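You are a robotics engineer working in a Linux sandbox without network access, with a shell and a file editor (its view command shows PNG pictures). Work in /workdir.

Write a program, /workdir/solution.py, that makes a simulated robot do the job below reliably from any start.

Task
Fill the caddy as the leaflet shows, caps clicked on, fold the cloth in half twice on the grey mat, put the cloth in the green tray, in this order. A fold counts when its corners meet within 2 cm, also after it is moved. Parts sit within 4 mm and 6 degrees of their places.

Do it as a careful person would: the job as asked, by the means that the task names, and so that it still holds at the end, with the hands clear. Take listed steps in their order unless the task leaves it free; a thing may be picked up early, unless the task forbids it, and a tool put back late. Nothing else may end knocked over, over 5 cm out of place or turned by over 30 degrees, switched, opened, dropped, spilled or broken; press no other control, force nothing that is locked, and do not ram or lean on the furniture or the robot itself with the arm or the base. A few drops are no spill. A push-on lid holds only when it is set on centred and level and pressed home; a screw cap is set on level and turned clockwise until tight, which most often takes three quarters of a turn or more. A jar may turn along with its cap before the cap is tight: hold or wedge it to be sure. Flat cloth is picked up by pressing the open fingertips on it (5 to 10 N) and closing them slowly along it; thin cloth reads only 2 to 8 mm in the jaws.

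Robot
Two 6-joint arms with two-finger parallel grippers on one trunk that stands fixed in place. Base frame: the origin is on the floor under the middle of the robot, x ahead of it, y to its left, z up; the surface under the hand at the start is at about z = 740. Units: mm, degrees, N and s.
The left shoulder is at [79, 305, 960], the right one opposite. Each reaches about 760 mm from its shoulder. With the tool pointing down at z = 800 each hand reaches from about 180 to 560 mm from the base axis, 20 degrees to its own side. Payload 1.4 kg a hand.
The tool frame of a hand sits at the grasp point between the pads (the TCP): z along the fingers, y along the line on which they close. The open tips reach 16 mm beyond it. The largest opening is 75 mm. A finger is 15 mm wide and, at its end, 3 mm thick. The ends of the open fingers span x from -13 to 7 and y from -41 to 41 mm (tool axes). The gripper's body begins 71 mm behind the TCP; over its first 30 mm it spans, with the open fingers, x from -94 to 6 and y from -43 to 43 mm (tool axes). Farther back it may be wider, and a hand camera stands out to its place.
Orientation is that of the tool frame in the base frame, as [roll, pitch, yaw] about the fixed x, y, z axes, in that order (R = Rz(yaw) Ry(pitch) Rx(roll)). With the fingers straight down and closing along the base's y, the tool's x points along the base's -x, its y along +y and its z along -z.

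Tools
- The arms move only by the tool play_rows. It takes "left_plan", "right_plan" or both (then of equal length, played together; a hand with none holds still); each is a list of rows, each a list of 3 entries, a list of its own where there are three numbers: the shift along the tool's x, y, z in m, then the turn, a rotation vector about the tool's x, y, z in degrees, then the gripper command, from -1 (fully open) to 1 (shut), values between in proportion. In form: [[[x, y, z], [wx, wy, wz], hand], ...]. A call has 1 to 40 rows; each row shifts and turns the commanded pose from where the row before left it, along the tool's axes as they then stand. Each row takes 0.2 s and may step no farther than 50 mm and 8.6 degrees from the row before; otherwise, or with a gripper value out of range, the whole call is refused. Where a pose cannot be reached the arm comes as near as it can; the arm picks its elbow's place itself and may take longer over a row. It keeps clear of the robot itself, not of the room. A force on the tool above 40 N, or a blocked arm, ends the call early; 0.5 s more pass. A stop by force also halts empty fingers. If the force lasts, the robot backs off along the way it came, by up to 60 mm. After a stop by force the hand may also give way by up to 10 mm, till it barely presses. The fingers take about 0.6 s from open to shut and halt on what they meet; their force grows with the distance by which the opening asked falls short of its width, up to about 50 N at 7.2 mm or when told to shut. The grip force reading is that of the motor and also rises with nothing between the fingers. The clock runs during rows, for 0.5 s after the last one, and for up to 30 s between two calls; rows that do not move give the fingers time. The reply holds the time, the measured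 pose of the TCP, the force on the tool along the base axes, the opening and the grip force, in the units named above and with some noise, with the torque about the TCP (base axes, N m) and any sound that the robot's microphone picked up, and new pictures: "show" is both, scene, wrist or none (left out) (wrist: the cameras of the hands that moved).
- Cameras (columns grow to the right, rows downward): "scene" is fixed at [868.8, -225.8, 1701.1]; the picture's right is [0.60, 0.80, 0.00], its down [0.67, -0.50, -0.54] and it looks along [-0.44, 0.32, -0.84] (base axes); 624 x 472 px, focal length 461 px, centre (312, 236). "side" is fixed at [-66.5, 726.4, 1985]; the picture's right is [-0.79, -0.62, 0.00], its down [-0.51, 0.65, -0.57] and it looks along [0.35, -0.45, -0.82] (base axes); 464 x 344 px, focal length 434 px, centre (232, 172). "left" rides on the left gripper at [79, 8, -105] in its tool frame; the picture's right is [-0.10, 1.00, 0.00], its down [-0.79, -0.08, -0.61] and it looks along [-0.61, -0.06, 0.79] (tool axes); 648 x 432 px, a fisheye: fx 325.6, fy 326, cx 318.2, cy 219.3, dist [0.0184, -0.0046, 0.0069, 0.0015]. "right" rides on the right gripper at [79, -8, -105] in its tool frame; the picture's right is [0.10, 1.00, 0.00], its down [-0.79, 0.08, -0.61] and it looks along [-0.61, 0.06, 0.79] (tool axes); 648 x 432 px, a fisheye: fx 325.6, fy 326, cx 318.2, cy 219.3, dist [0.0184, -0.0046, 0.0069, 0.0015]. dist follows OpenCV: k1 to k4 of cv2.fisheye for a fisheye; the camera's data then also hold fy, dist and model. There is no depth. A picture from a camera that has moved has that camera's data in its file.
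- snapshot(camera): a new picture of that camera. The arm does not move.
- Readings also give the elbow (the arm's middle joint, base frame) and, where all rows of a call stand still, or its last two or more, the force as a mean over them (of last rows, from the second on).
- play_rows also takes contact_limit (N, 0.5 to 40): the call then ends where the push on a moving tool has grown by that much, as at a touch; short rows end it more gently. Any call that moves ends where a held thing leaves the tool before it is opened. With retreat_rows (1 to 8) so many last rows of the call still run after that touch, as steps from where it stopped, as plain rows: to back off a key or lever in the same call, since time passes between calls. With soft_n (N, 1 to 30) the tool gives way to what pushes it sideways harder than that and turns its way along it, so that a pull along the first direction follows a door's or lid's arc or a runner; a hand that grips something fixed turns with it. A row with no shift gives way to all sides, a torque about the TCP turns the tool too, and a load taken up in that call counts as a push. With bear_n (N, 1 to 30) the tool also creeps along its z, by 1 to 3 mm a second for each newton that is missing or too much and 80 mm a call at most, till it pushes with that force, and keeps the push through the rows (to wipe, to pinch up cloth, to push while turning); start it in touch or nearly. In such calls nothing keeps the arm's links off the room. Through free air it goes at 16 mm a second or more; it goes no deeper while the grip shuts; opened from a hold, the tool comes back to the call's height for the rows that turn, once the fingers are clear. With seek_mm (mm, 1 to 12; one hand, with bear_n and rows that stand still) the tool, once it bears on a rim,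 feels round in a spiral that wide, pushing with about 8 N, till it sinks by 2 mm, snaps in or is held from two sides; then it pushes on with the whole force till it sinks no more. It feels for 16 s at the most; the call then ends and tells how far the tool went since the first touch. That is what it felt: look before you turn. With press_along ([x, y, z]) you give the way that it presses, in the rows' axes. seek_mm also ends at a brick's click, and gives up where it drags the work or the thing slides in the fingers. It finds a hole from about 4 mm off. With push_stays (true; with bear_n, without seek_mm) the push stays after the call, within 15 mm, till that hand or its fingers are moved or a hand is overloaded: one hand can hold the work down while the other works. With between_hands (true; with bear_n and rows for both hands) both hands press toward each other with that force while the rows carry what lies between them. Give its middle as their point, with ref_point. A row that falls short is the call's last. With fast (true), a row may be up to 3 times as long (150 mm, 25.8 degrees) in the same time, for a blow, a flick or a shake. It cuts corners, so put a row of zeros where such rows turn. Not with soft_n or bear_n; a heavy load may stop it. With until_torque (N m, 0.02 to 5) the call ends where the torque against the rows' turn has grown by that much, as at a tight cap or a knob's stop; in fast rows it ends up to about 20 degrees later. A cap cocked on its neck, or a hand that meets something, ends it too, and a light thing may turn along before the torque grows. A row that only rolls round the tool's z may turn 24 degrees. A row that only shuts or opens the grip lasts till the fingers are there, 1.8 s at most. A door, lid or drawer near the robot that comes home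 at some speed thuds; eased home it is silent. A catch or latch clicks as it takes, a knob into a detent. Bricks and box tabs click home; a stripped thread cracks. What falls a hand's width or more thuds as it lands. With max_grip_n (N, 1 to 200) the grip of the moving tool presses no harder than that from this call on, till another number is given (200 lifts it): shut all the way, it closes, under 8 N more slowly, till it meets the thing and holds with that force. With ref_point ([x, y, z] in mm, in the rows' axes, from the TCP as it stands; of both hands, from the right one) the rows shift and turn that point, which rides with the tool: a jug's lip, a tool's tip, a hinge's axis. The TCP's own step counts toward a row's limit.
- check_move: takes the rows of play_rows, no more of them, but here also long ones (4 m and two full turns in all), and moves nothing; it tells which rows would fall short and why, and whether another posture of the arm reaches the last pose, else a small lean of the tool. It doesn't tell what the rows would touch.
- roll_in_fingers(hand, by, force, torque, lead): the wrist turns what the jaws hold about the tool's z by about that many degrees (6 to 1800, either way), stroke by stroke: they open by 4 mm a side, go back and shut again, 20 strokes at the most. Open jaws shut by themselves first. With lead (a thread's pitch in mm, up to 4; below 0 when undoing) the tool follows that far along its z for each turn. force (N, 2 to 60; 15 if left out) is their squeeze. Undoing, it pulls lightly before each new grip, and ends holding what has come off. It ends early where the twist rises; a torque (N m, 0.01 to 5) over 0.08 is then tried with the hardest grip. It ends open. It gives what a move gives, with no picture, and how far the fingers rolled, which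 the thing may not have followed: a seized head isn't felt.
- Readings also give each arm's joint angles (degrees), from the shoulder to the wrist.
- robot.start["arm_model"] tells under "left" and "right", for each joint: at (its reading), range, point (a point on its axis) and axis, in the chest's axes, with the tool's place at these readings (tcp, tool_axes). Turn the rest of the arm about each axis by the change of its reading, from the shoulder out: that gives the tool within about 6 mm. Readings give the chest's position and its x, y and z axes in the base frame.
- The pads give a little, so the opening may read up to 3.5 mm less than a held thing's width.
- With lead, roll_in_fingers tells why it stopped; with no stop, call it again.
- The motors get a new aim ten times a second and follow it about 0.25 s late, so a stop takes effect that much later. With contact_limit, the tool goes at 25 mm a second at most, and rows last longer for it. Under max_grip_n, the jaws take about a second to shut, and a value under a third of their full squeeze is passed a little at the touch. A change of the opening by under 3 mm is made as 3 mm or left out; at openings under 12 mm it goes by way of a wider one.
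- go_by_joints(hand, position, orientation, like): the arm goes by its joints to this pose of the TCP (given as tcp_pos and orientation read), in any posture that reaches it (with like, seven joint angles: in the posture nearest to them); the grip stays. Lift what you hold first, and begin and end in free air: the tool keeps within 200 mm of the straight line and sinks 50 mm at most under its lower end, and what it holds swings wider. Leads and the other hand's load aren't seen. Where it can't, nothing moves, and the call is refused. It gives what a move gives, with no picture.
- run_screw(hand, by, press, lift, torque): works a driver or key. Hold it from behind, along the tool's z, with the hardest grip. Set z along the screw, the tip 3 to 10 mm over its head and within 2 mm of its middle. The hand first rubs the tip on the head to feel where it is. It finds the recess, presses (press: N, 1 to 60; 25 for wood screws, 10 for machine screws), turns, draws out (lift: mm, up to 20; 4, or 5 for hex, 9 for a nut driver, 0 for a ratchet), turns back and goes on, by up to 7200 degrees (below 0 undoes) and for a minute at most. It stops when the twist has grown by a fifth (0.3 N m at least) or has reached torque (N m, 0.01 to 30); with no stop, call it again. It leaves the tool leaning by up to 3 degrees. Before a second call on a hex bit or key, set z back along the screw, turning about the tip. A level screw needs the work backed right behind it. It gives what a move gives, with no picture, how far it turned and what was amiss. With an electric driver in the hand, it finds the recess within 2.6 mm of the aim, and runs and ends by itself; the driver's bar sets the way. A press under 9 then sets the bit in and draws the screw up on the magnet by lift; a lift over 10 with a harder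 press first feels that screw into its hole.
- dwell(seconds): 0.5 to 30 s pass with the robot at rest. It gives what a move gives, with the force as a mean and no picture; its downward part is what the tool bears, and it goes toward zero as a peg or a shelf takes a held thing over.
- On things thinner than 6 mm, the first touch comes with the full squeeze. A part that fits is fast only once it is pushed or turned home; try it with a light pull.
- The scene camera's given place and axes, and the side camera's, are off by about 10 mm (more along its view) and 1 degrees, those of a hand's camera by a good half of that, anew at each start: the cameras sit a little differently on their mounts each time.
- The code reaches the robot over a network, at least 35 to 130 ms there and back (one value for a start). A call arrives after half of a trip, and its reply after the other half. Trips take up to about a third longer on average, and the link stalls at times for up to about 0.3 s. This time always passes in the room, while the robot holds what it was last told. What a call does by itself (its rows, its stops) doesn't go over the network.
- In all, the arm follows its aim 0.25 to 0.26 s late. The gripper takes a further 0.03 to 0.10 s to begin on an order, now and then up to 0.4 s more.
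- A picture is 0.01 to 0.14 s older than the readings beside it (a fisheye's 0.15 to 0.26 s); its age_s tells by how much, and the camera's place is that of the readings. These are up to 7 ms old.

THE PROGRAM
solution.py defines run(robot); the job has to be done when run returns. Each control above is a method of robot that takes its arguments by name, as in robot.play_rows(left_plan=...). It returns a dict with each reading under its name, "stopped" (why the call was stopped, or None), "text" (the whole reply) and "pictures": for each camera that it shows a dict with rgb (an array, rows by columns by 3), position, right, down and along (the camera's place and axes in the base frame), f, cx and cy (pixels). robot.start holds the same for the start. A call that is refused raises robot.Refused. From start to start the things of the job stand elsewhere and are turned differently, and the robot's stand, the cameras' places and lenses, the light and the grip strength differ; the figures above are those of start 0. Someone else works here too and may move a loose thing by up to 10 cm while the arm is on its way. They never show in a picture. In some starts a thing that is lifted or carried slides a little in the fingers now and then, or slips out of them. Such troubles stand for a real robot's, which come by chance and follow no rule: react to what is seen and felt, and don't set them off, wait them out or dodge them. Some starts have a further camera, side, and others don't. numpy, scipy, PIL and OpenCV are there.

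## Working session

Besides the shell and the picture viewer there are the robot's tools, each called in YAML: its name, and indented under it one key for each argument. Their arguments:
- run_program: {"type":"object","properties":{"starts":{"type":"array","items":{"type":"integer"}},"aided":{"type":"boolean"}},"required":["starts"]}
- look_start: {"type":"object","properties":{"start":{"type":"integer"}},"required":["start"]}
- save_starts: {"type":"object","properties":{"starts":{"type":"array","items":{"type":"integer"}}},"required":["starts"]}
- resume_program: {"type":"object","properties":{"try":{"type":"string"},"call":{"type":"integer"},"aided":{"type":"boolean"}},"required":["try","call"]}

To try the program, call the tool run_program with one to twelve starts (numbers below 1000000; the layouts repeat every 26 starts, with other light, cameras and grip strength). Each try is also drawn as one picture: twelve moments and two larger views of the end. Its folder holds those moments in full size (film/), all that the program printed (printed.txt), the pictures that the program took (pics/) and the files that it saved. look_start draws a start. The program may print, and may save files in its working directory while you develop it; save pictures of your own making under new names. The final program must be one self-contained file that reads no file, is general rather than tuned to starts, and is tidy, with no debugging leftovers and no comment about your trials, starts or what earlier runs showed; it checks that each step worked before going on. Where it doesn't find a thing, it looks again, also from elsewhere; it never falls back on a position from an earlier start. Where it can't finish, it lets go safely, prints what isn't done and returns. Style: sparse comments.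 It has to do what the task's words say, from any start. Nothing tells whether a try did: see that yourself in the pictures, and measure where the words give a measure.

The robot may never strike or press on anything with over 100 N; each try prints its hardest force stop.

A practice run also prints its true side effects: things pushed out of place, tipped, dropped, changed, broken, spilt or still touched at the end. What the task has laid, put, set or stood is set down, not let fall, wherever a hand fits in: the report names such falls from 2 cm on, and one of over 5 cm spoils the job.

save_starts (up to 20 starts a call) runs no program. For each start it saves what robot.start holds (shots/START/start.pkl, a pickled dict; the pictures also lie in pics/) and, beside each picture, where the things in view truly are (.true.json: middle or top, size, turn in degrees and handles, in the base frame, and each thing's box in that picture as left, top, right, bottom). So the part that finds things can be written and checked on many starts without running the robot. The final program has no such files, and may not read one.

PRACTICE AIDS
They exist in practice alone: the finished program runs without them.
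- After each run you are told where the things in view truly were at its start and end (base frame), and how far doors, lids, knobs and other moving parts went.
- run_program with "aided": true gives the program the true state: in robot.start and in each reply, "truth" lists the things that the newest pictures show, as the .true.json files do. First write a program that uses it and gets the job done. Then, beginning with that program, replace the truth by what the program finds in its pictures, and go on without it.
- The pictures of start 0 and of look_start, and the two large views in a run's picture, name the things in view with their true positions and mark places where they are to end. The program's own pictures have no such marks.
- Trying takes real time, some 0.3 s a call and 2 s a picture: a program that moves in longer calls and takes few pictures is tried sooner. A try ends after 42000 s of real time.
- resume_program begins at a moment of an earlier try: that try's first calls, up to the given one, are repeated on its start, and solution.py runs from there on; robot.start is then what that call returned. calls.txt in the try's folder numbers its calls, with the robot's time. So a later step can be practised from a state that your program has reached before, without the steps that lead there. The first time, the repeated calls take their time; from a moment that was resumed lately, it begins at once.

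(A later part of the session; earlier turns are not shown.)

```bash
cd /workdir; grep -a -A3 "STUCK a pose was out of reach stow" runs/182_start127/out.txt | cut -c1-300; tail -5 runs/182_start127/calls.txt | cut -c1-200; cat src/g_motion.py
```

```text
STUCK a pose was out of reach stow find inspect gaze travel follow play
730 1469.0 s play_rows
731 1470.7 s play_rows
732 1472.8 s play_rows
733 1473.7 s play_rows
734 1479.1 s play_rows
PARK = {'left': np.array([10., -28., 98., 85., 0., 0.]), 'right': np.array([-25., -28., 98., 85., 0., 0.])}
EFFORT = np.array([1.5, 1.5, 1., .7, .7, .4])
ROBOT = [box(-100, 170, -430, 430, 785, 860), rod(860, 1800, 50)] + [rod(-100, 40, 62).at(Pose(p)) for p in SHOULDER.values()]


def jaw(width):
    return float(np.clip(1 - 2 * width / OPEN, -1, 1))


def resample(values, times):
    return np.stack([np.interp(times, np.arange(len(values)), column) for column in np.transpose(values)], -1)


class Motion:
    """Moves the arms among the obstacles."""

    def __init__(self, robot):
        self.robot = robot
        self.left, self.right = self.arms = [Arm(side, robot.start) for side in ('left', 'right')]
        self.fixtures, self.things = [], []
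        self.chance = np.random.default_rng(1)
        self.snaps = 0

    def other(self, arm):
        return self.right if arm is self.left else self.left

    def scenery(self, skip=()):
        return [solid for thing in self.things if thing not in skip and all(thing is not arm.held for arm in self.arms)
                for solid in thing.solids()]

    def obstacles(self, arm, skip=()):
        return self.fixtures + [solid.at(arm.base) for solid in ROBOT] + self.scenery(skip)

    def play(self, orders, grips=None, **options):
        """Sends each arm its motor orders, cut into rows that the robot accepts."""
        if not all(np.isfinite(o).all() for o in orders.values()):
            raise Stuck('a pose is out of reach')
        orders = {arm: np.clip(o, Q_LOW + .3, Q_HIGH - .3) for arm, o in orders.items()}
        sizes = [np.maximum(norm(shift) / 42, norm(swing) / 7.5) for shift, swing in (arm.steps(o) for arm, o in orders.items())]
        times = np.concatenate([k + np.arange(1, n + 1) / n for k, n in enumerate(np.max(sizes, 0).astype(int) + 1)])
        rows = {arm: resample(np.c_[np.r_[[arm.order], o], np.r_[arm.grip, [arm.grip] * len(o) if grips is None else grips]], times)
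                for arm, o in orders.items()}
        for part in np.array_split(np.arange(len(times)), (len(times) + 39) // 40):
            plans = {arm.side + '_plan': arm.rows(r[part, :6], r[part, 6]) for arm, r in rows.items()}
            try:
                reply = self.robot.play_rows(**plans, **options)
            except self.robot.Refused as refusal:
                raise Stuck(str(refusal))
            self.snaps += any(line.startswith('heard') and ('snap' in line or 'click' in line) for line in reply['text'].splitlines())
            for arm, r in rows.items():
                arm.order, arm.grip = r[part[-1], :6], r[part[-1], 6]
                arm.read(reply)
            if reply['stopped'] or 'fell short' in reply['text'] or 'out of reach' in reply['text']:
                for arm in rows:
                    arm.order = arm.q.copy()
                raise (Slipped if 'held thing' in reply['text'] else Halted)(reply['stopped'] or 'a pose was out of reach')
        return reply

    def follow(self, paths, free=True):
        """Takes the arms along paths of joint angles; in free air, what they miss corrects the next orders."""
        self.play({arm: arm.orders(path) for arm, path in paths.items()})
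        for arm, path in paths.items():
            if free and arm.force[2] < 6:
                arm.order = arm.order + .4 * np.clip(arm.q - path[-1], -1.5, 1.5)

    def glide(self, arm, goal, step=20., free=True):
        path = arm.line(goal, step)
        if arm.slack(path).min() < -1:
            raise Stuck('a straight move is out of reach')
        self.follow({arm: path}, free)

    def nudge(self, arm, shift, point=(0., 0., 0.), rows=1, free=True):
        """Shifts a point of the tool a little, by the three strong joints, which move more finely than the wrist."""
        change = np.linalg.solve(arm.levers(point)[:, :3], shift)
        moved = np.r_[np.abs(change) > .025, [False] * 3]
        path = arm.q + np.outer(np.arange(1, rows + 1) / rows, np.r_[change, 0, 0, 0] * moved)
        self.play({arm: np.where(moved, arm.orders(path), arm.order)})
        if free and arm.force[2] < 6:
            arm.order = arm.order + .5 * moved * np.clip(arm.q - path[-1], -1, 1)

    def settle(self, arm, target, point=(0., 0., 0.), within=.7, tries=4):
        for _ in range(tries):
            miss = target - (arm.tool() * Pose(point)).p
            if norm(miss * [1, 1, .5]) < within:
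                break
            self.nudge(arm, miss, point, int(norm(miss) / 10) + 1)

    def grip(self, arm, width, rows=4, **options):
        for _ in range(3):
            with suppress(Halted):
                return self.play({arm: [arm.order] * rows}, [jaw(width)] * rows, **options)
        raise Stuck('the fingers do not move')

    def bearing_on(self, arm, force, point):
        """Motor orders with which a point of the tool pushes with a force on what it touches."""
        give = np.degrees(force @ arm.levers(point)) / STIFFNESS
        arm.lead = np.sign(give)
        return arm.q + give + STICTION * np.tanh(give / .3)

    def look(self, arm):
        reply = self.play({arm: [arm.order]}, show='wrist')
        return View(arm, reply['pictures'][arm.side]['rgb'])

    def route(self, arm, goal, margin=25.):
        """Joint angles to pass on a free way to the goal."""
        solids, load = self.obstacles(arm) + self.other(arm).solids(), arm.load()
        ends = np.array([arm.q, goal])
        tools = arm.tool(ends)
        near = gap(solids, arm.balls(ends, arm.opening, load), margin)
        if near[1] < -8:
            raise Stuck('something is in the way of the arm')

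        def clear(q):
            way = norm(arm.tool(q).p[:, None] - tools.p)
            need = np.minimum((near + .2 * way).min(1), margin) - 2
            return (gap(solids, arm.balls(q, arm.opening, load), margin) >= need) & (arm.slack(q) >= min(0, arm.slack(ends).min()))

        nodes = [ends - [0, lift, 0, 0, 0, 0] for lift in (5, 10, 17, 25, 35)]
        nodes += [arm.joints(tools.shifted(way * d)) for d in (30, 70, 130) for way in (UP, -tools.R[..., 2], UP - tools.R[..., 2])]
        nodes += [np.c_[ends[:, 0], [PARK[arm.side][1:]] * 2]]
        nodes += [ends - [0, 12, 0, 0, 0, 0] + self.chance.normal(0, 12, (2, 6)) / EFFORT for _ in range(20)]
        nodes = np.concatenate(nodes)
        nodes = nodes[arm.slack(nodes) > 0]
        nodes = np.r_[ends, nodes[clear(nodes)]]
        cost, passed = norm((nodes[:, None] - nodes) * EFFORT) + 4, set()
        while True:
            length, before = sparse.csgraph.dijkstra(cost, False, 1, True)
            if np.isinf(length[0]):
                raise Stuck('there is no free way for the arm')
            way = [0]
            while way[-1] != 1:
                way.append(before[way[-1]])
            for a, b in zip(way, way[1:]):
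                if (a, b) not in passed and not clear(np.linspace(nodes[a], nodes[b], int(cost[a, b] / 1.5) + 2)).all():
                    cost[a, b] = cost[b, a] = 0
                    break
                passed.add((a, b))
            else:
                return nodes[way[1:]]

    def travel(self, arm, goal):
        if np.abs(goal - arm.q).max() > 1:
            self.follow({arm: arm.sweep(self.route(arm, goal))})

    def park(self, arm):
        self.travel(arm, PARK[arm.side])
```

```bash
cd /workdir; ls runs/182_start127/; grep -a -B2 -A6 "out of reach" runs/182_start127/printed.txt runs/182_start127/out.txt | tail -20 | cut -c1-400; cat src/c_arm.py
```

```text
c_082_end.jpg
c_085_pre.jpg
c_103_pre.jpg
c_109_base.jpg
c_111_put.jpg
c_113_put.jpg
c_119_seated.jpg
c_124_check.jpg
c_129_pre.jpg
c_135_base.jpg
c_137_put.jpg
c_141_put.jpg
c_147_seated.jpg
c_152_check.jpg
c_157_pre.jpg
c_165_base.jpg
c_167_put.jpg
c_169_put.jpg
c_175_seated.jpg
c_180_check.jpg
c_185_pre.jpg
c_191_base.jpg
c_193_put.jpg
c_198_put.jpg
c_207_seated.jpg
c_212_check.jpg
c_214_end.jpg
c_217_pre.jpg
c_224_base.jpg
c_226_put.jpg
c_232_seated.jpg
c_241_end.jpg
c_244_pre.jpg
c_252_base.jpg
c_254_put.jpg
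c_261_seated.jpg
c_270_end.jpg
c_272_end.jpg
c_276_pre.jpg
c_285_base.jpg
c_287_put.jpg
c_291_seated.jpg
c_301_end.jpg
c_305_pre.jpg
c_314_base.jpg
c_316_put.jpg
c_320_seated.jpg
c_332_pre.jpg
c_350_pre.jpg
c_359_base.jpg
c_361_put.jpg
c_366_put.jpg
c_372_put.jpg
c_375_put.jpg
c_381_seated.jpg
c_386_check.jpg
c_391_pre.jpg
c_397_base.jpg
c_399_put.jpg
c_404_put.jpg
c_410_put.jpg
c_416_put.jpg
c_422_put.jpg
c_433_seated.jpg
c_438_check.jpg
c_440_check.jpg
calls.txt
ck_124_green-marker_336.3.pkl
ck_152_red-marker_391.2.pkl
ck_180_blue-marker_449.1.pkl
ck_212_black-marker_505.3.pkl
ck_239_green-cap_550.7.pkl
ck_268_red-cap_598.4.pkl
ck_298_blue-cap_659.9.pkl
ck_327_black-cap_721.0.pkl
ck_386_eraser_813.8.pkl
ck_438_bottle_897.3.pkl
ck_440_eraser_904.4.pkl
ck_442_fill_909.1.pkl
ck_540_fold-once_1111.5.pkl
ck_637_fold-again_1275.3.pkl
ck_78_survey_177.2.pkl
film
film.png
log.pkl
out.txt
pics
printed.txt
s_078_survey.png
s_442_fill.png
s_540_fold_once.png
s_637_fold_again.png
solution.py
states.pkl
text.txt
v_477_drawn61,0.jpg
v_490_end-left.jpg
v_498_end-right.jpg
v_508_far-left.jpg
v_509_far-right.jpg
v_511_far-left.jpg
v_512_far-right.jpg
v_514_far-left.jpg
v_515_far-right.jpg
v_535_above.jpg
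v_538_above.jpg
v_543_end-right.jpg
v_552_raised.jpg
v_558_end-right.jpg
v_569_raised.jpg
v_579_up-right.jpg
v_583_above.jpg
v_596_above.jpg
v_608_above.jpg
v_622_above.jpg
v_635_above.jpg
v_653_stack.jpg
v_673_aslant.jpg
v_676_above.jpg
v_690_above.jpg
v_705_above.jpg
v_719_above.jpg
runs/182_start127/printed.txt:STUCK a pose was out of reach
runs/182_start127/printed.txt-calls 734 real 2019
--
runs/182_start127/out.txt-    refit tray 0.95 moved [ 3.5  1.  -0.3] err [-0.5 -0.2  1.5] tilt None
runs/182_start127/out.txt-   tray tilt 0 [-16.  -1.] -5 -> -9 (-8)
runs/182_start127/out.txt:STUCK a pose was out of reach stow find inspect gaze travel follow play
FLEX = np.array([0., .035, .065, .13, .35, 0.])
BACKLASH = .11
STICTION = np.array([.24, .25, .2, .15, .15, .15])
STIFFNESS = np.radians([80e3, 80e3, 80e3, 10e3, 10e3, 10e3])
LINK_MASS = [0., 1.47, .98, .47, .4, .8]
OPEN = 75.


class Stuck(Exception):
    """A step that did not work."""


class Lost(Stuck):
    """A thing that is nowhere to be seen."""


class Halted(Stuck):
    """A move that ended early."""


class Slipped(Halted):
    """A thing that has left the fingers."""


def joint_axes(frames):
    return [frame[..., k] for frame, k in zip(frames, (2, 1, 1, 1, 2, 0))]


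def drift(offsets):
    """The shift and the turn about the shoulder by which the readings make up for the joints' offsets at the fingertips."""
    a, b, c, d, e, f = offsets
    return np.array([4.3 * c + 4.1 * d + 1.5, -1.1 * e - .6 * f, b + 2.1 * c - .6 * d - 1]), np.radians([0, -.85 * (b + 1) - .2 * c, -a - .27 * e])


def deviation(side, q, offsets):
    """Degrees by which the links stand off the readings: by offsets, their own weight, and drift, which fades as the arm stretches."""
    origins, frames, _, _ = chain(side, q)
    axes = joint_axes(frames)
    centres = [origins[0], (origins[1] + origins[2]) / 2, (origins[2] + origins[3]) / 2 + 20 * frames[2][..., 2],
               (origins[3] + origins[4]) / 2, origins[4] + 20 * frames[4][..., 0], origins[4] + frames[5] @ [80., 0., -10.]]
    moments = [sum(LINK_MASS[k] * (centres[k] - origins[j]) for k in range(j, 6)) for j in range(6)]
    torque = np.stack([.00981 * np.cross(moment, axis)[..., 2] for moment, axis in zip(moments, axes)], -1)
    screws = np.stack([np.concatenate([np.cross(axis, origins[0] - origin), axis], -1) for axis, origin in zip(axes, origins)], -1)
    bend = np.degrees(np.linalg.solve(screws, np.concatenate(drift(offsets))[:, None] + 0 * screws[..., :1])[..., 0])
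    return offsets + FLEX * torque + BACKLASH * np.tanh(torque / .05) + bend / np.maximum(np.abs(bend).max(-1, keepdims=True) / 8.3, 1)


class Arm:
    """One arm. Its joint angles are those of the motors; its poses are true ones, as far as it is calibrated."""

    def __init__(self, side, reply):
        self.side = side
        self.offsets = np.zeros(6)
        self.mount = Pose(*MOUNT[side])
        self.base = Pose()
        self.lens = Lens(reply['pictures'][side])
        self.lead = np.zeros(6)
        self.grip = -1.
        self.held = self.hold = self.grasp = None
        self.read(reply)
        self.order = self.q.copy()

    def read(self, reply):
        self.q = inverse(self.side, *pose_of(reply, self.side))
        if not np.all(np.abs(self.q - joints_of(reply, self.side)) < 3):
            self.q = joints_of(reply, self.side)
        self.q[0] -= BACKLASH * self.lead[0]
        self.opening = reply[self.side + '_grip_width']
        self.force = np.array(reply.get(self.side + '_mean force', reply[self.side + '_ft_force']), float)

    def tool(self, q=None):
        q = self.q if q is None else q
        return self.base * Pose(*forward(self.side, q + deviation(self.side, q, self.offsets)))

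    def joints(self, tool):
        local = (self.base.inv() * tool)[...]
        true = inverse(self.side, local.p, local.R)
        q = true - deviation(self.side, true - self.offsets + [0, 0, 4, 0, 0, 0], self.offsets)
        for part in (.9, .8):
            q = q + part * (true - deviation(self.side, q, self.offsets) - q)
        return q

    def slack(self, q):
        """Degrees left to the nearest joint limit (the stretched elbow counts as one)."""
        stretched = 20 + np.clip(.8 * drift(self.offsets)[0][0], 0, 8)
        room = np.minimum(q - Q_LOW - [0, 0, stretched, 0, 0, 0], Q_HIGH - q).min(-1)
        return np.where(np.isnan(room), -99., room)

    def balls(self, q, opening, load=None):
        """Balls that cover the arm from the elbow on, and what it holds."""
        origins, frames, *tool = chain(self.side, q + deviation(self.side, q, self.offsets))
        fore = [origins[2] + frames[2] @ [x, 0., z] for x, z in ((0, 0), (60, 55), (120, 60), (180, 60), (245, 60))]
        centres = self.base.carry(np.stack(fore + [origins[4], origins[4] + 55 * frames[4][..., 2]], -2))
        radii = np.broadcast_to(np.array([48., 38, 36, 36, 44, 44, 42])[:, None], centres.shape[:-1] + (1,))
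        hand = hand_balls(self.side, opening)
        hand = hand if load is None else np.r_[hand, load]
        return np.concatenate([carry_balls(self.base * Pose(*tool), hand), np.concatenate([centres, radii], -1)], -2)

    def load(self):
        return carry_balls(self.hold, self.held.shape.balls) if self.held else None

    def solids(self):
        """The arm as an obstacle for the other one."""
        balls, half = self.balls(self.q, self.opening)[-8:], self.opening / 2
        balls = np.r_[balls, [[*(balls[1, :3] + SHOULDER[self.side]) / 2, 70]]]
        hand = [box(-97, 9, -47, 47, -103, -69), box(0, 97, -26, 26, -123, -87)]
        hand += [box(x, 7, -half - thick, half + thick, z - 18, z) for x, thick, z in ((-24, 5, 16), (-43, 12, -2), (-62, 19, -20), (-88, 27, -38), (-88, 27, -52))]
        return [Solid(Pose(centre), [0, 0, 0], pad=r) for *centre, r in balls] + [solid.at(self.tool()) for solid in hand]

    def levers(self, point, q=None):
        """Millimetres that a point of the tool moves for a degree of each joint."""
        q = self.q if q is None else q
        return ((self.tool(q + .01 * np.eye(6)) * Pose(point)).p - (self.tool(q) * Pose(point)).p).T / .01

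    def line(self, goal, step=25., start=None):
        start = start or self.tool()
        n = int(max(norm(goal.p - start.p) / step, norm(turn_of(start.R.T @ goal.R)) / 5)) + 1
        return self.joints(start.toward(goal, np.arange(1, n + 1) / n))

    def sweep(self, vias, step=30.):
        """A path through joint space, in steps that rows can take."""
        path, start = [], self.q
        for via in vias:
            poses = self.tool(np.linspace(start, via, 25))
            shift = norm(np.diff(poses.p, axis=0)).max()
            swing = norm(turn_of(np.swapaxes(poses.R[:-1], 1, 2) @ poses.R[1:])).max()
            ticks = np.linspace(0, 1, int(24 * max(shift / step, swing / 6)) + 2)
            path += list(start + np.outer(np.r_[ticks[1] / 2, ticks[1:-1], 1 - ticks[1] / 3, 1], via - start))
            start = via

    def orders(self, path):
        """Motor orders for a path: each joint is led by as much as friction keeps it back."""
        orders, last = [], self.q
        for q in path:
            moved = np.abs(q - last) > .02
            self.lead = np.where(moved, np.sign(q - last), self.lead)
            last = np.where(moved, q, last)
            orders.append(last + STICTION * self.lead)
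        return np.array(orders)

    def steps(self, orders):
        poses = Pose(*forward(self.side, np.r_[[self.order], orders]))
        steps = poses[:-1].inv() * poses[1:]
        return steps.p, turn_of(steps.R)

    def rows(self, orders, grips):
        return [[(p / 1000).tolist(), w.tolist(), float(g)] for p, w, g in zip(*self.steps(orders), grips)]
```

```bash
cd /workdir && python3 - <<'E'
import pickle,numpy as np
L=pickle.load(open('runs/182_start127/log.pkl','rb'))
print(type(L),len(L)); 
for e in L[-2:]:
    print(type(e), [ (k, str(v)[:500]) for k,v in (e.items() if isinstance(e,dict) else enumerate(e))])
E
tail -c 1500 runs/182_start127/text.txt; grep -a -c "a pose was out of reach" runs/1[78]*/out.txt | grep -v ":0"
```

```text
<class 'tuple'> 4
<class 'dict'> []
<class 'dict'> [('stopped', 'None'), ('text', 'clock: 0.0\nleft_tcp_pos: [337.7, 204.9, 967.6]\nleft_orientation: [179.7, -0.1, -179.9]\nleft_ft_force: [-0.4, 0.2, 0.6]\nleft_wrist_torque: [0.0, -0.01, -0.04]\nleft_grip_width: 74.9\nleft_grasp_force: 0.1\nleft_joint angles: [16.5, 14.1, 0.0, 91.6, 74.5, 90.2, 16.6]\nleft_elbow: [141.0, 276.2, 1216.1]\nright_tcp_pos: [266.7, -59.2, 967.2]\nright_orientation: [-179.6, 0.0, -179.8]\nright_ft_force: [-0.6, 0.0, 0.0]\nright_wrist_torque: [0.02, 0.0, -0.01]\nright_grip_width: 74.9\nright_grasp_force: 0.1\nright_'), ('clock', '0.0'), ('left_tcp_pos', '[337.7, 204.9, 967.6]'), ('left_orientation', '[179.7, -0.1, -179.9]'), ('left_ft_force', '[-0.4, 0.2, 0.6]'), ('left_wrist_torque', '[0.0, -0.01, -0.04]'), ('left_grip_width', '74.9'), ('left_grasp_force', '0.1'), ('left_joint angles', '[16.5, 14.1, 0.0, 91.6, 74.5, 90.2, 16.6]'), ('left_elbow', '[141.0, 276.2, 1216.1]'), ('right_tcp_pos', '[266.7, -59.2, 967.2]'), ('right_orientation', '[-179.6, 0.0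, -179.8]'), ('right_ft_force', '[-0.6, 0.0, 0.0]'), ('right_wrist_torque', '[0.02, 0.0, -0.01]'), ('right_grip_width', '74.9'), ('right_grasp_force', '0.1'), ('right_joint angles', '[44.0, 16.8, 0.0, 88.1, 75.3, 90.3, 43.9]'), ('right_elbow', '[129.0, -232.9, 1213.0]'), ('chest position', '[-0.1, -0.1, 960.1]'), ('chest axes', '[[1.0, 0.0, 0.0], [0.0, 1.0, 0.0], [0.0, 0.0, 1.0]]'), ('truth', "[{'name': 'marker caddy', 'centre': [540.0, 184.0, 763.0], 'size': [180.0, 100.0, 46.0], 'yaw': -91.0, 'tilt': 0, 'foot_top_z': [740.0, 786.0]}, {'name': 'black marker', 'centre': [373.0, 297.0, 755.0], 'size': [18.0, 18.0, 128.0], 'yaw': -90.0, 'tilt': 90, 'foot_top_z': [745.0, 765.0]}, {'name': 'blue marker', 'centre': [373.0, 385.0, 755.0], 'size': [18.0, 18.0, 128.0], 'yaw': -90.0, 'tilt': 90, 'foot_top_z': [745.0, 765.0]}, {'name': 'red marker', 'centre': [373.0, 255.0, 755.0], 'size': [18."), ('pictures', "{'scene': {'position': array([ 759.2, -688.4, 1592.7]), 'right': array([0.9166, 0.3999, 0.    ]), 'down': array([ 0.3055, -0.7002, -0.6453]), 'along': array([-0.258 ,  0.5915, -0.7639]), 'f': 446.4, 'cx': 312.0, 'cy': 236.0, 'age_s': 0.074, 'png': array([137,  80,  78, ...,  66,  96, 130], shape=(437763,), dtype=uint8)}, 'right': {'position': array([ 190.1,  -65.2, 1068.8]), 'right': array([-0.0988,  0.9951, -0.0055]), 'down': array([0.7861, 0.0815, 0.6126]), 'along': array([ 0.61  ,  0.0561, -0"), ('arm_model', "{'left': {'at': [16.54, 14.05, 0.0, 91.59, 74.53, 90.23, 16.62], 'range': [[-148.0, 173.0], [-88.0, 118.0], [0.0, 0.0], [2.0, 175.0], [-88.0, 88.0], [2.0, 178.0], [-118.0, 118.0]], 'point': [[60.0, 300.0, -40.9], [79.2, 294.3, 0.0], [79.2, 294.3, 0.0], [140.6, 276.0, 256.1], [382.3, 204.2, 247.8], [419.9, 193.1, 173.7], [382.0, 204.5, 138.5]], 'axis': [[0.0, 0.0, -1.0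], [0.2847, 0.9586, 0.0], [0.0, 0.0, 0.0], [0.2847, 0.9586, 0.0], [0.2847, 0.9586, 0.0], [0.9586, -0.2847, -0.003], [0.0017, -0.00")]
ne []
711 play_rows {'right_plan': 1} 1429.7 None []
712 play_rows {'right_plan': 1} 1430.5 None []
713 play_rows {'right_plan': 3} 1431.9 None []
714 play_rows {'right_plan': 3} 1433.1 None []
715 play_rows {'right_plan': 3} 1434.3 None []
716 play_rows {'right_plan': 3} 1435.5 None []
717 play_rows {'right_plan': 24} 1441.0 None []
718 play_rows {'right_plan': 4} 1442.8 None []
719 play_rows {'right_plan': 1, 'show': 'wrist'} 1443.6 None []
720 play_rows {'right_plan': 4} 1446.0 None []
721 play_rows {'right_plan': 23} 1451.3 None []
722 play_rows {'right_plan': 22} 1456.4 None []
723 play_rows {'right_plan': 1} 1457.2 None []
724 play_rows {'right_plan': 1} 1458.0 None []
725 play_rows {'right_plan': 3} 1459.2 None []
726 play_rows {'right_plan': 6, 'max_grip_n': 12} 1462.2 None []
727 play_rows {'right_plan': 6} 1464.5 None []
728 play_rows {'right_plan': 4} 1466.4 None ["right hand out of reach, approached as far as the arm can: row 1 (row 1: the arm can't take that pose from this posture; short by 0.0 mm and 4.0 degrees)"]
729 play_rows {'right_plan': 4} 1467.8 None []
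730 play_rows {'right_plan': 3} 1469.0 None []
731 play_rows {'right_plan': 5} 1470.7 None []
732 play_rows {'right_plan': 1, 'show': 'wrist'} 1472.8 None []
733 play_rows {'right_plan': 4} 1473.7 None ["right hand out of reach, approached as far as the arm can: row 1 (row 1: the arm can't take that pose from this posture; short by 4.0 mm and 1.0 degrees)"]
734 play_rows {'right_plan': 24} 1479.1 None []
runs/181_start99/out.txt:1
runs/182_start125/out.txt:2
runs/182_start127/out.txt:1
```

```bash
cd /workdir && python3 - <<'E'
import pickle,numpy as np
for run,lo,hi in (('182_start127',722,734),('182_start125',229,247)):
    L=pickle.load(open(f'runs/{run}/log.pkl','rb'))
    calls=[x for x in L if isinstance(x,list)][0]
    for k in range(lo,hi):
        e=calls[k]; r=[x for x in e if isinstance(x,dict) and 'text' in x][0]
        s='right' if run.endswith('7') else 'left'
        print(k+1, r[s+'_joint angles'], r[s+'_tcp_pos'], r[s+'_ft_force'], [l[:200] for l in r['text'].split('\n') if 'reach' in l])
E
grep -n "Q_LOW\|Q_HIGH" src/a_kin.py | head -3; grep -ah "out of reach" runs/1[78]*/text.txt | sed -E 's/.*\(row/row/' | cut -c1-140 | sort | uniq -c | sort -rn | head -30
```

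```text
14:Q_LOW = np.array([-148., -88., 2., -88., -88., -118.])
15:Q_HIGH = np.array([148., 118., 175., 88., 88., 118.])
      2 row 3: the arm would meet the robot's body; short by 6.0 mm and 0.0 degrees)"]
      1 row 3: the arm would meet the robot's body; short by 8.0 mm and 0.0 degrees)"]
      1 row 30: the arm would meet the other arm; short by 8.0 mm and 1.0 degrees)']
      1 row 1: the arm can't take that pose from this posture; short by 4.0 mm and 1.0 degrees)"]
      1 row 1: the arm can't take that pose from this posture; short by 0.0 mm and 4.0 degrees)"]Traceback (most recent call last):
  File "<stdin>", line 4, in <module>
IndexError: list index out of range
```

```bash
cd /workdir && cat > jl.py <<'E'
import pickle,numpy as np,sys
run,s,lo,hi=sys.argv[1],sys.argv[2],int(sys.argv[3]),int(sys.argv[4])
L=pickle.load(open(f'runs/{run}/states.pkl','rb'))
print(type(L),len(L)); e=L[lo]; print(type(e), str(e)[:600])
E
python3 jl.py 182_start127 right 722 734; grep -n "states\|log.pkl" dev/dbg.py | cut -c1-220; grep -a "out of reach" runs/1[78]*/text.txt | cut -c1-60
```

```text
<class 'tuple'> 5
18:_look, _states = Motion.look, []
21:    if not _states: _states.append(open('states.pkl', 'wb'))
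23:                 {t.name: (t.pose.p, t.pose.R, t.base and t.base.name) for t in self.things if t.pose}, self.robot.truth.get('cloth')), _states[0]); _states[0].flush()
runs/178_start1014/text.txt:667 play_rows {'right_plan': 31}
runs/181_start99/text.txt:417 play_rows {'left_plan': 3} 825
runs/182_start125/text.txt:235 play_rows {'left_plan': 3} 50
runs/182_start125/text.txt:246 play_rows {'left_plan': 3} 52
runs/182_start127/text.txt:728 play_rows {'right_plan': 4} 1
runs/182_start127/text.txt:733 play_rows {'right_plan': 4} 1Traceback (most recent call last):
  File "/workdir/jl.py", line 4, in <module>
    print(type(L),len(L)); e=L[lo]; print(type(e), str(e)[:600])
                             ~^^^^
IndexError: tuple index out of range
```

```bash
cd /workdir && sed -n 1,60p dev/dbg.py | cut -c1-240; python3 - <<'E'
import pickle
L=pickle.load(open('runs/182_start127/log.pkl','rb'))
for x in L: print(type(x), len(x), list(x)[:3] if isinstance(x,dict) else '')
f=open('runs/182_start127/states.pkl','rb')
while 1:
    try: s=pickle.load(f)
    except EOFError: break
print(s[:3])
E
```

```text
TRUE_NAME = {'caddy': 'marker caddy', 'eraser': 'board eraser', 'bottle': 'board spray bottle'}
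TRUE_MID = {id(CADDY): 23, id(ERASER): 15.5, id(BOTTLE): 58, id(MARKER): 64, id(CAP): 20, id(TRAY): 4}
def _true(self, thing):
    T = self.robot.truth; t = T.get(TRUE_NAME.get(thing.name, thing.name.replace(' cap', ' marker cap'))); m = T.get('grey mat')
    if t is None or m is None: return None
    return (self.mat * flat(m['top'][0], m['top'][1], MAT).inv()).carry(np.array([t.get('centre') or t['top']], float))[0], t
def _note(self, tag, thing, pose, score=0):
    t = _true(self, thing); c = (pose * Pose(TRUE_MID[id(thing.shape)] * UP)).p
    log('   ', tag, thing.name, '%.2f' % score, 'moved', c - (thing.pose * Pose(TRUE_MID[id(thing.shape)] * UP)).p, *(('err', c - t[0], 'tilt', t[1].get('tilt')) if t else ()))
def _crop(self, view, spot, tag):
    cv2.imwrite('c_%03d_%s.jpg' % (self.robot.n, tag), view.rgb[..., ::-1])
def _desc(self, st):
    q = st.arm.joints(st.tool); return '%s tilt %.0f q5 %.0f q6 %.0f' % (st.arm.side, np.degrees(np.arccos(-st.tool.R[2, 2])), q[4], q[5])
def _shot(self, tag, cam='scene'):
    r = self.robot.snapshot(camera=cam); cv2.imwrite('s_%03d_%s.png' % (self.robot.n, tag), r['pictures'][cam]['rgb'][..., ::-1])
Motion.note, Motion.crop, Motion.desc, Motion.shot, Motion.true = _note, _crop, _desc, _shot, _true
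Motion.mark = lambda self, tag: checkpoint(self, tag.replace(' ', '-'))
_look, _states = Motion.look, []
def _logged_look(self, arm):
    v = _look(self, arm)
    if not _states: _states.append(open('states.pkl', 'wb'))
    pickle.dump((self.robot.n, arm.side, [(a.q, a.opening, a.held and a.held.name, a.hold and (a.hold.p, a.hold.R)) for a in self.arms],
                 {t.name: (t.pose.p, t.pose.R, t.base and t.base.name) for t in self.things if t.pose}, self.robot.truth.get('cloth')), _states[0]); _states[0].flush()
    return v
Motion.look = _logged_look
Lens.level = 170.Traceback (most recent call last):
  File "<stdin>", line 3, in <module>
TypeError: object of type 'int' has no len()
```

```bash
cd /workdir && python3 - <<'E'
import pickle,numpy as np
np.set_printoptions(precision=1,suppress=True)
f=open('runs/182_start127/states.pkl','rb')
while 1:
    try: s=pickle.load(f)
    except EOFError: break
    if s[0]>700: print(s[0],s[2][1][0])
E
grep -a -n "tray" runs/182_start127/out.txt | cut -c1-150; ./lg.sh 182_start125 'blue cap 0' 60 | fold -w 220; sed -n 1,17p src/a_kin.py
```

```text
705 [-34.1  77.4  25.3  72.   19.4 109. ]
719 [-33.9  74.3  32.4  69.3  18.6 112.9]
732 [  0.1  69.4  38.5  70.2 -11.2 -86. ]
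329:    refit tray 0.84 moved [-0.8 -0.3  0.2] err [-0.1 -0.7  1.4] tilt None
330:   JUMP 646 tray [ 595. -416.  744.] [ 554. -422.  744.]
331:   JUMP 646 green tray [ 595. -416.  755.] [ 554. -422.  755.]
332:    refit tray 0.86 moved [-0.2  2.8  0.4] err [-0.8 -0.4  1.8] tilt None
333:   tray tilt 0 [5. 5.] -8 -> -5 (-6)
351:   JUMP 727 tray [ 553. -422.  744.] [ 575. -418.  744.]
352:   JUMP 727 green tray [ 553. -422.  755.] [ 575. -418.  755.]
353:    refit tray 0.95 moved [ 3.5  1.  -0.3] err [-0.5 -0.2  1.5] tilt None
354:   tray tilt 0 [-16.  -1.] -5 -> -9 (-8)
blue cap 0 227; refit blue cap 1.00 moved [-0.1 0.9 0.6] err [0 0.9 1.4] tilt 90; cap end 0.37 ring 0.41 side 0.59; take left tilt 21 q5 19 q6 -48 cost 21 True; refit blue cap 1.00 moved [-0.3 -1.1 0.3] err [-0.3 -0.3 1.
7] tilt 90; STUCK a pose was out of reach 235;blue cap 1 236; refit blue cap 1.00 moved [0.2 0.2 -0.3] err [-0.1 -0.1 1.4] tilt 90; cap end 0.30 ring 0.32 side 0.69; refit blue cap 1.00 moved [-0.3 0.2 -0.1] err [-0.4 0.
1 1.3] tilt 90; cap end 0.06 ring 0.32 side 0.70; take left tilt 21 q5 19 q6 -49 cost 21 True; refit blue cap 0.98 moved [0 -0.2 0.4] err [-0.4 -0.2 1.7] tilt 90; STUCK a pose was out of reach 246;blue cap 2 247; refit b
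lue cap 1.00 moved [-0.1 -0.3 -0.3] err [-0.5 -0.4 1.3] tilt 90; cap end 0.30 ring 0.34 side 0.73; refit blue cap 1.00 moved [0.3 0.6 -0.1] err [-0.1 0.2 1.2] tilt 90; cap end 0.06 ring 0.36 side 0.78; take left tilt 27 
q5 24 q6 -53 cost 24 True; refit blue cap 1.00 moved [0.1 -0 0.2] err [-0 0.2 1.4] tilt 90; gripped 19.0 of 20.0 miss [0.6 0.4 0.8]; put cost 8 left tilt 72 q5 -73 q6 -106; hold 1.00 [-0.3 0.5 0] [0 0.3 0.1] 19.0; refit 
blue marker 0.78 moved [0.5 -0.6 0.3] err [0.1 -0.1 0.6] tilt 0; hold 1.00 [-0.3 0.5 -0] [0 0.2 0.1] 19.0; refit blue marker 0.83 moved [-0.1 -0.6 0] err [-0.1 -0.7 0.6] tilt 0; miss [0.5 -0.6 -4.4] skew 0.4; hold 1.00 [
-0.3 0.5 -0] [0 0.1 0.1] 19.0; refit blue marker 0.83 moved [-0.5 -0 -0.5] err [-0.6 -0.7 0.1] tilt 0; miss [2.6 1 3.5] skew 1.3; hold 1.00 [-0.3 0.5 -0] [-0 0.2 0] 19.0; refit blue marker 0.89 moved [0.4 0.3 0] err [-0.
2 -0.4 0.1] tilt 0; miss [1.3 0.8 0.1] skew 0.6; dip [0.9 1 20.1] 7.7; lowered [-2 0.5 -1.9]; press 6 [647.5 247.5 840.2] [-3.4 -2.9 7.6] 0; press 9 [646.8 247.1 839.1] [3.7 2.3 9] 0; press 12 [647 248.6 835.7] [-2.3 -2.
8 12.4] 1;blue cap 3 282;checkpoint 282 blue-cap;red cap 0 282; refit red cap 1.00 moved [0.1 1.2 0] err [-0.8 1.2 0.6] tilt 90; cap end 0.19 ring 0.39 side 0.64; take left tilt 0 q5 -2 q6 -22 cost 14 True; refit red cap
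 1.00 moved [-0.6 -1.2 0.3] err [-1.4 0 0.8] tilt 90; gripped 19.6 of 20.0 miss [-0.7 -0.9 -0.8]; put cost 7 left tilt 90 q5 -72 q6 2; hold 0.88 [-0.3 0.7 0.5] [-0 0.2 0.1] 19.6; refit red marker 0.90 moved [0.3 0.2 0.3]
 err [0 0.7 0.3] tilt 0; hold 0.89 [0.4 0.7 0.4] [-0 0.2 0] 19.6; refit red marker 0.88 moved [-0.9 0.3 -0.4] err [-0.9 1 -0.1] tilt 0; miss [1 0.4 -5.7] skew 0.6; hold 0.89 [0.4 0.7 0.4] [-0 0.2 0] 19.6; refit red marke
r 0.94 moved [-0.1 -0.2 1.3] err [-1 0.7 1.2] tilt 0; miss [0.3 -1.6 0.3] skew 1.5; hold 0.89 [0.4 0.6 0.4] [-0 0.3 0] 19.6; refit red marker 0.94 moved [0.7 0.1 0] err [-0.3 0.9 1.2] tilt 0; miss [0.9 -0.5 0] skew 0.5; 
dip [1.3 -0.3 19.2] 8.7; lowered [1.5 -0.2 -1];
from contextlib import contextmanager, suppress
from functools import cached_property
from itertools import combinations, product

import cv2
import numpy as np
from scipy import ndimage, sparse
from scipy.spatial.transform import Rotation

UP = np.array([0., 0., 1.])
SHOULDER = {'left': np.array([60., 300., 960.]), 'right': np.array([60., -300., 960.])}
FLANGE_TO_TOOL = np.array([[0., 0., 1.], [0., 1., 0.], [-1., 0., 0.]])
TCP_IN_FLANGE = np.array([166.3, 0., -44.])
Q_LOW = np.array([-148., -88., 2., -88., -88., -118.])
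Q_HIGH = np.array([148., 118., 175., 88., 88., 118.])
```

```bash
cd /workdir && cat > tmp/e.py <<'E'
from ed import *
sub('src/c_arm.py', 'class Slipped(Halted):', 'class Short(Halted):\n    """A move that the robot has cut short as out of reach."""\n\n\nclass Slipped(Halted):')
sub('src/g_motion.py', "raise (Slipped if 'held thing' in reply['text'] else Halted)(reply['stopped'] or 'a pose was out of reach')",
 "if not reply['stopped']:\n                    raise Short('a pose was out of reach')\n                raise (Slipped if 'held thing' in reply['text'] else Halted)(reply['stopped'])")
sub('src/g_motion.py', """        if np.abs(goal - arm.q).max() > 1:
            self.follow({arm: arm.sweep(self.route(arm, goal))})
""", """        for _ in range(3):
            with suppress(Short):
                if np.abs(goal - arm.q).max() > 1:
                    self.follow({arm: arm.sweep(self.route(arm, goal))})
                return
        raise Stuck('a pose is out of reach')
""")
E
PYTHONPATH=. python3 tmp/e.py; grep -ah "held thing" runs/1[78]*/text.txt | cut -c1-170 | head -5
cat > t162.py <<'E'
import sys,glob,re,numpy as np
def uv(p): return '%3d,%3d,%2d'%(round((p[0]-p[1])*.707),round((p[0]+p[1])*.707),p[2])
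rows=[]
for r in sys.argv[1:]:
  for d in sorted(glob.glob(f'runs/{r}_start*')):
    s=int(d.split('start')[1].split('_')[0]); L=[re.sub(r' +',' ',l).strip() for l in open(d+'/out.txt',errors='ignore')]
    P=lambda l:[np.array(p.split(','),float) for p in l.split('|')[1:4] if p.count(',')==2]
    i=[k for k,l in enumerate(L) if l.startswith('FOLD_ONCE')]
    if not i: continue
    f1=P(L[i[0]]); L=L[i[0]:]
    g=lambda t:[l for l in L if l.startswith(t)]
    if not g('FOLD_AGAIN'): continue
    laid=g('laid')[0]; ab=g('above')[0]; f2=g('FOLD_AGAIN')[0]; end=[l for l in L if 'SPREAD' in l][-1]
    S=lambda l:'%2s/%2s'%re.search(r'SPREAD (\d+) xy (\d+)',l).groups()
    ra=g('raised'); pin=g('pinch')[len(ra)-1].split()
    a=P(ab); dc1=P(laid)[1]-f1[1]
    rows.append((int(S(f2)[3:]),'%s.%-4d L%-2d %s%d t%-2s F1 %3d,%3d|%3d,%3d r%3d,%3d,%3d dc1 %3d,%3d up %s F2 %s %s E %s'%(r,s,s%26,pin[1][0],len(ra),laid.split()[0][4:],*f1[0][:2],*f1[1][:2],*P(ra[-1])[0],*dc1[:2],'|'.join(map(uv,a)),'|'.join(map(uv,P(f2))),S(f2),S(end))))
for r in sorted(rows): print(r[1])
E
ls runs | cut -d_ -f1 | uniq -c | tail -25 | tr '\n' ' '; python3 t162.py 169 170 171 178 182
```

```text
419 play_rows {'left_plan': 4} 831.6 stopped in row 4 (left hand): the held thing left the tool; the commanded pose is now the measured one ['stopped in row 4 (left hand)
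90 play_rows {'left_plan': 16} 195.6 stopped in row 1 (left hand): the held thing left the tool; the commanded pose is now the measured one ['stopped in row 1 (left hand)
408 play_rows {'left_plan': 4} 829.4 stopped in row 4 (left hand): the held thing left the tool; the commanded pose is now the measured one ['stopped in row 4 (left hand)
562 play_rows {'left_plan': 3} 1084.4 stopped in row 3 (left hand): the held thing left the tool; the commanded pose is now the measured one ['stopped in row 3 (left hand
     12 154       8 155      12 156       6 157      12 158      12 163      12 164      12 165      12 166       1 167       1 168       1 169       1 170      11 171       1 172       1 173       1 174       1 175       1 176       1 177      10 178      10 179      10 180      10 181      10 182 178.1018 L4  l1 t15 F1  -7, -8| -8,  2 r  0, -1,  2 dc1   4,  2 up -17, -1, 4| -6,  0,11|-24, -3,10 F2  -4,  2, 6|  0,  0, 5| -3,  3,11 12/ 4 E  9/ 3
171.1003 L15 l1 t24 F1  -7, -7|-10,  4 r -1,  0, -2 dc1   2,  2 up -16, -1, 5| -8, -2, 8|-26, -1,10 F2  -1,  1, 5| -2, -2, 4| -1,  3, 9 10/ 5 E 13/ 4
178.1016 L2  l1 t18 F1  -8, -7|-11,  5 r  0,  0,  0 dc1   5, -1 up  -4,  1, 5| -4, -1, 4|-23, -1, 9 F2   1,  2, 5| -2, -2, 3| -1,  4, 8  9/ 6 E  8/ 3
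182.121  L17 l1 t22 F1 -11, -7|-12,  2 r -1,  1,  1 dc1   8,  3 up -10,  1, 6| -5, -1, 6|-28,  8, 9 F2  -4,  1, 5| -3, -1, 4| -4,  4, 8 10/ 6 E  7/ 3
182.123  L19 l1 t15 F1  -9, -9|-13,  3 r -1,  1,  2 dc1   5,  0 up  -7,  0, 7| -6, -4, 7|-23, -1, 8 F2  -5,  1, 5| -4, -4, 4| -5,  2, 8 10/ 6 E 12/ 6
178.1014 L0  l2 t12 F1  -6,-10|-10,  3 r  2, -4,  1 dc1   4,  4 up -11,  4, 6| -7,  1, 6|-13,  1, 8 F2  -6,  1, 9| -6,  0, 7| -6, -2,10 12/ 7 E  6/ 5
178.1019 L5  r1 t6  F1 -11, -7| -8,  4 r -4,  3,  2 dc1   6,  4 up -19,-11, 4| -6,  4,10|-24, -6, 7 F2  -3, -1, 5| -3,  6, 5| -5,  2, 6  8/ 7 E 14/13
182.130  L0  l1 t16 F1  -8, -9|-10,  3 r -1,  0, -1 dc1   2,  1 up -15, -1, 4| -6, -4, 8|-22, -2, 8 F2   1,  0, 5| -1, -5, 4|  2,  2, 8  9/ 8 E 16/14
171.1004 L16 r1 t6  F1   1, -3| -7,  8 r -4,  6, 15 dc1   1, -1 up -15, -1, 4| -6,  1, 9|-26,  1,16 F2  -1,  1, 6|  3,  0, 6| -6,  2,16 17/ 9 E 13/ 6
171.1005 L17 l1 t24 F1 -10,-10| -5,  4 r  1, -1,  1 dc1   2, -1 up   0,  6, 6| -1, -1, 5|-27,  3,10 F2   4,  7, 3|  1, -1, 3| -4,  2, 9 11/ 9 E 16/ 6
178.1015 L1  r1 t9  F1   1,-10| -5,  3 r  4, -4,  3 dc1   4, -4 up -13,  5, 3| -1, -1, 2|-24, -1, 9 F2  -6,  5, 4|  0, -1, 1| -6,  6, 8 12/ 9 E 10/ 9
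178.1011 L23 r1 t6  F1 -10, -7| -9,  4 r -5,  9, 18 dc1   4, -1 up   2,  4, 5| -2, -1, 3|-14, -1,16 F2   5,  4, 4|  0, -1, 3| -5,  2,16 17/10 E 19/15
182.128  L24 r1 t6  F1  -4, -5| -7, -2 r  8, -6,  7 dc1   6,  2 up  -8,  5, 6| -1, -2, 1|-21, -1,11 F2  -1,  6,15|  4, -2, 2| -4,  4,19 20/10 E 19/ 9
171.1001 L13 l2 t15 F1 -10,-11|-12,  1 r  2, -3,  2 dc1   7,  6 up -10,-10, 5| -6,  1, 7|-16, -8, 6 F2  -8, -8, 5| -5,  2, 6| -6,  0, 7 12/11 E  9/ 9
171.1002 L14 r1 t6  F1  -6, -7| -9,  3 r  1, -1,  6 dc1   1,  0 up  -6,-11, 7| -6, -4, 9|-14, -3, 9 F2  -2, -9, 6| -4, -3, 5| -4,  1, 6 11/11 E  9/ 7
178.1012 L24 r1 t6  F1  -8, -8|-11,  3 r -4,  5, 17 dc1  11,  5 up  -9, -4, 4| -5,  6, 5|-29, -4,17 F2   5,  5, 4| -1,  6, 2| -6,  4,15 17/11 E 15/ 6
178.1020 L6  l1 t15 F1  -9, -9|-11,  2 r  0, -1, -1 dc1   2, -1 up  -5,  2, 5| -4, -6, 5|-25,  1,10 F2   0,  0, 4| -3, -6, 3| -5,  5, 8 12/11 E  9/ 5
171.1006 L18 l1 t30 F1  -6,-10|-11, -1 r  0, -1, -1 dc1   2,  0 up -16, -3, 3| -6, -6, 9|-32, -1,10 F2  -1, -3, 6|  4, -8, 6| -4,  2,11 13/12 E 14/13
171.1007 L19 l1 t15 F1  -8,-10|-15, -2 r  1, -1,  1 dc1   2,  3 up -13, -1, 6| -8, -9, 6|-22, -4,10 F2  -6, -4, 4| -8, -9, 4| -4,  2, 9 13/12 E  9/ 8
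178.1013 L25 l1 t26 F1  -8, -6|-12,  0 r -1,  0,  0 dc1   3, -2 up  -4, -4, 3| -4, -8, 3|-25,  0, 8 F2   1,  0, 1| -4, -8, 1| -3,  6, 7 15/13 E  7/ 7
178.1017 L3  l1 t21 F1  -6, -9|-11,  0 r  1, -2,  0 dc1   8, -6 up   0,  0, 8|  3, -7, 9|-21,  1, 9 F2   6,  3, 6|  5, -6, 6| -4,  3, 9 13/13 E 28/26
171.1008 L20 l1 t21 F1  -6, -8| -7,  5 r  1, -2,  3 dc1   5,  7 up  -7, -1, 7| -8,  6, 8|-23, -6, 7 F2   6, -4, 4| -4,  6, 2| -5, -1, 9 14/14 E 20/19
171.1009 L21 l1 t22 F1 -11, -6| -8,  1 r  0,  0,  0 dc1   4, -7 up  -2,  2, 4|  1, -8, 5|-26,  9, 9 F2   1,  3, 3|  2, -9, 3| -4,  3, 7 14/14 E 18/16
171.1010 L22 r1 t6  F1  -2,-12|-10, -2 r 10, -7,  4 dc1   2,  3 up  -3,-11,10| -6, -5, 8|-20, -3,12 F2   8,-11, 4|  2, -4, 4| -3, -4, 6 15/14 E 31/30
182.122  L18 l1 t33 F1  -1,-11|-11,  0 r  1, -3, 11 dc1   4,  2 up -19,  4, 3| -6, -4, 9|-28, -7,12 F2  -1, 11, 5| -1, -4, 6| -4,  3, 8 14/14 E 10/ 9
182.126  L22 r1 t6  F1  -7, -6|-12,  1 r  3, -2,  2 dc1   9,  8 up  -2, -8,31| -9,  4, 2|-17, -4,31 F2   4, -6,20| -8,  4, 2| -3,  1,16 23/15 E 13/ 6
171.1000 L12 l1 t19 F1  -7, -6| -5,  4 r  4, -5,  6 dc1   7, 13 up  -3,  6, 9| -9, 13, 9|-20, -1, 7 F2   0,  4, 6| -8, 13, 5| -3,  1, 7 16/16 E  5/ 4
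182.127  L23 r2 t6  F1 -10, -4|-10,  4 r 10,  8, 14 dc1  12, 10 up -27, -8,21| -8, 11,10|-54, -2, 4 F2  -3, -3, 5| -3, 14, 6|-13,  5, 6 17/17 E 15/10
182.129  L25 l1 t30 F1  -6, -7| -8,  3 r  1, -2,  2 dc1   7, -1 up  -4,-17, 3| -2,  1, 9|-25, -4, 9 F2   6,-13, 3| -1,  1, 7|-11,  0,10 22/21 E 22/16
182.124  L20 l1 t24 F1  -9, -6| -9,  3 r  1, -2,  2 dc1  19,  9 up   3,-11, 0|  1, 13,10|-17, -1, 6 F2   4,-11, 0|  1, 14, 9| -6, -1, 7 26/25 E 21/20
182.125  L21 l1 t24 F1   1, -5| -7,  6 r  9,-10, 17 dc1  15, 18 up   9,-26, 1|-11, 21, 9|-21,  1,19 F2  12,-18, 0| -8, 27, 6|-18, 21,20 52/48 E 39/36
```

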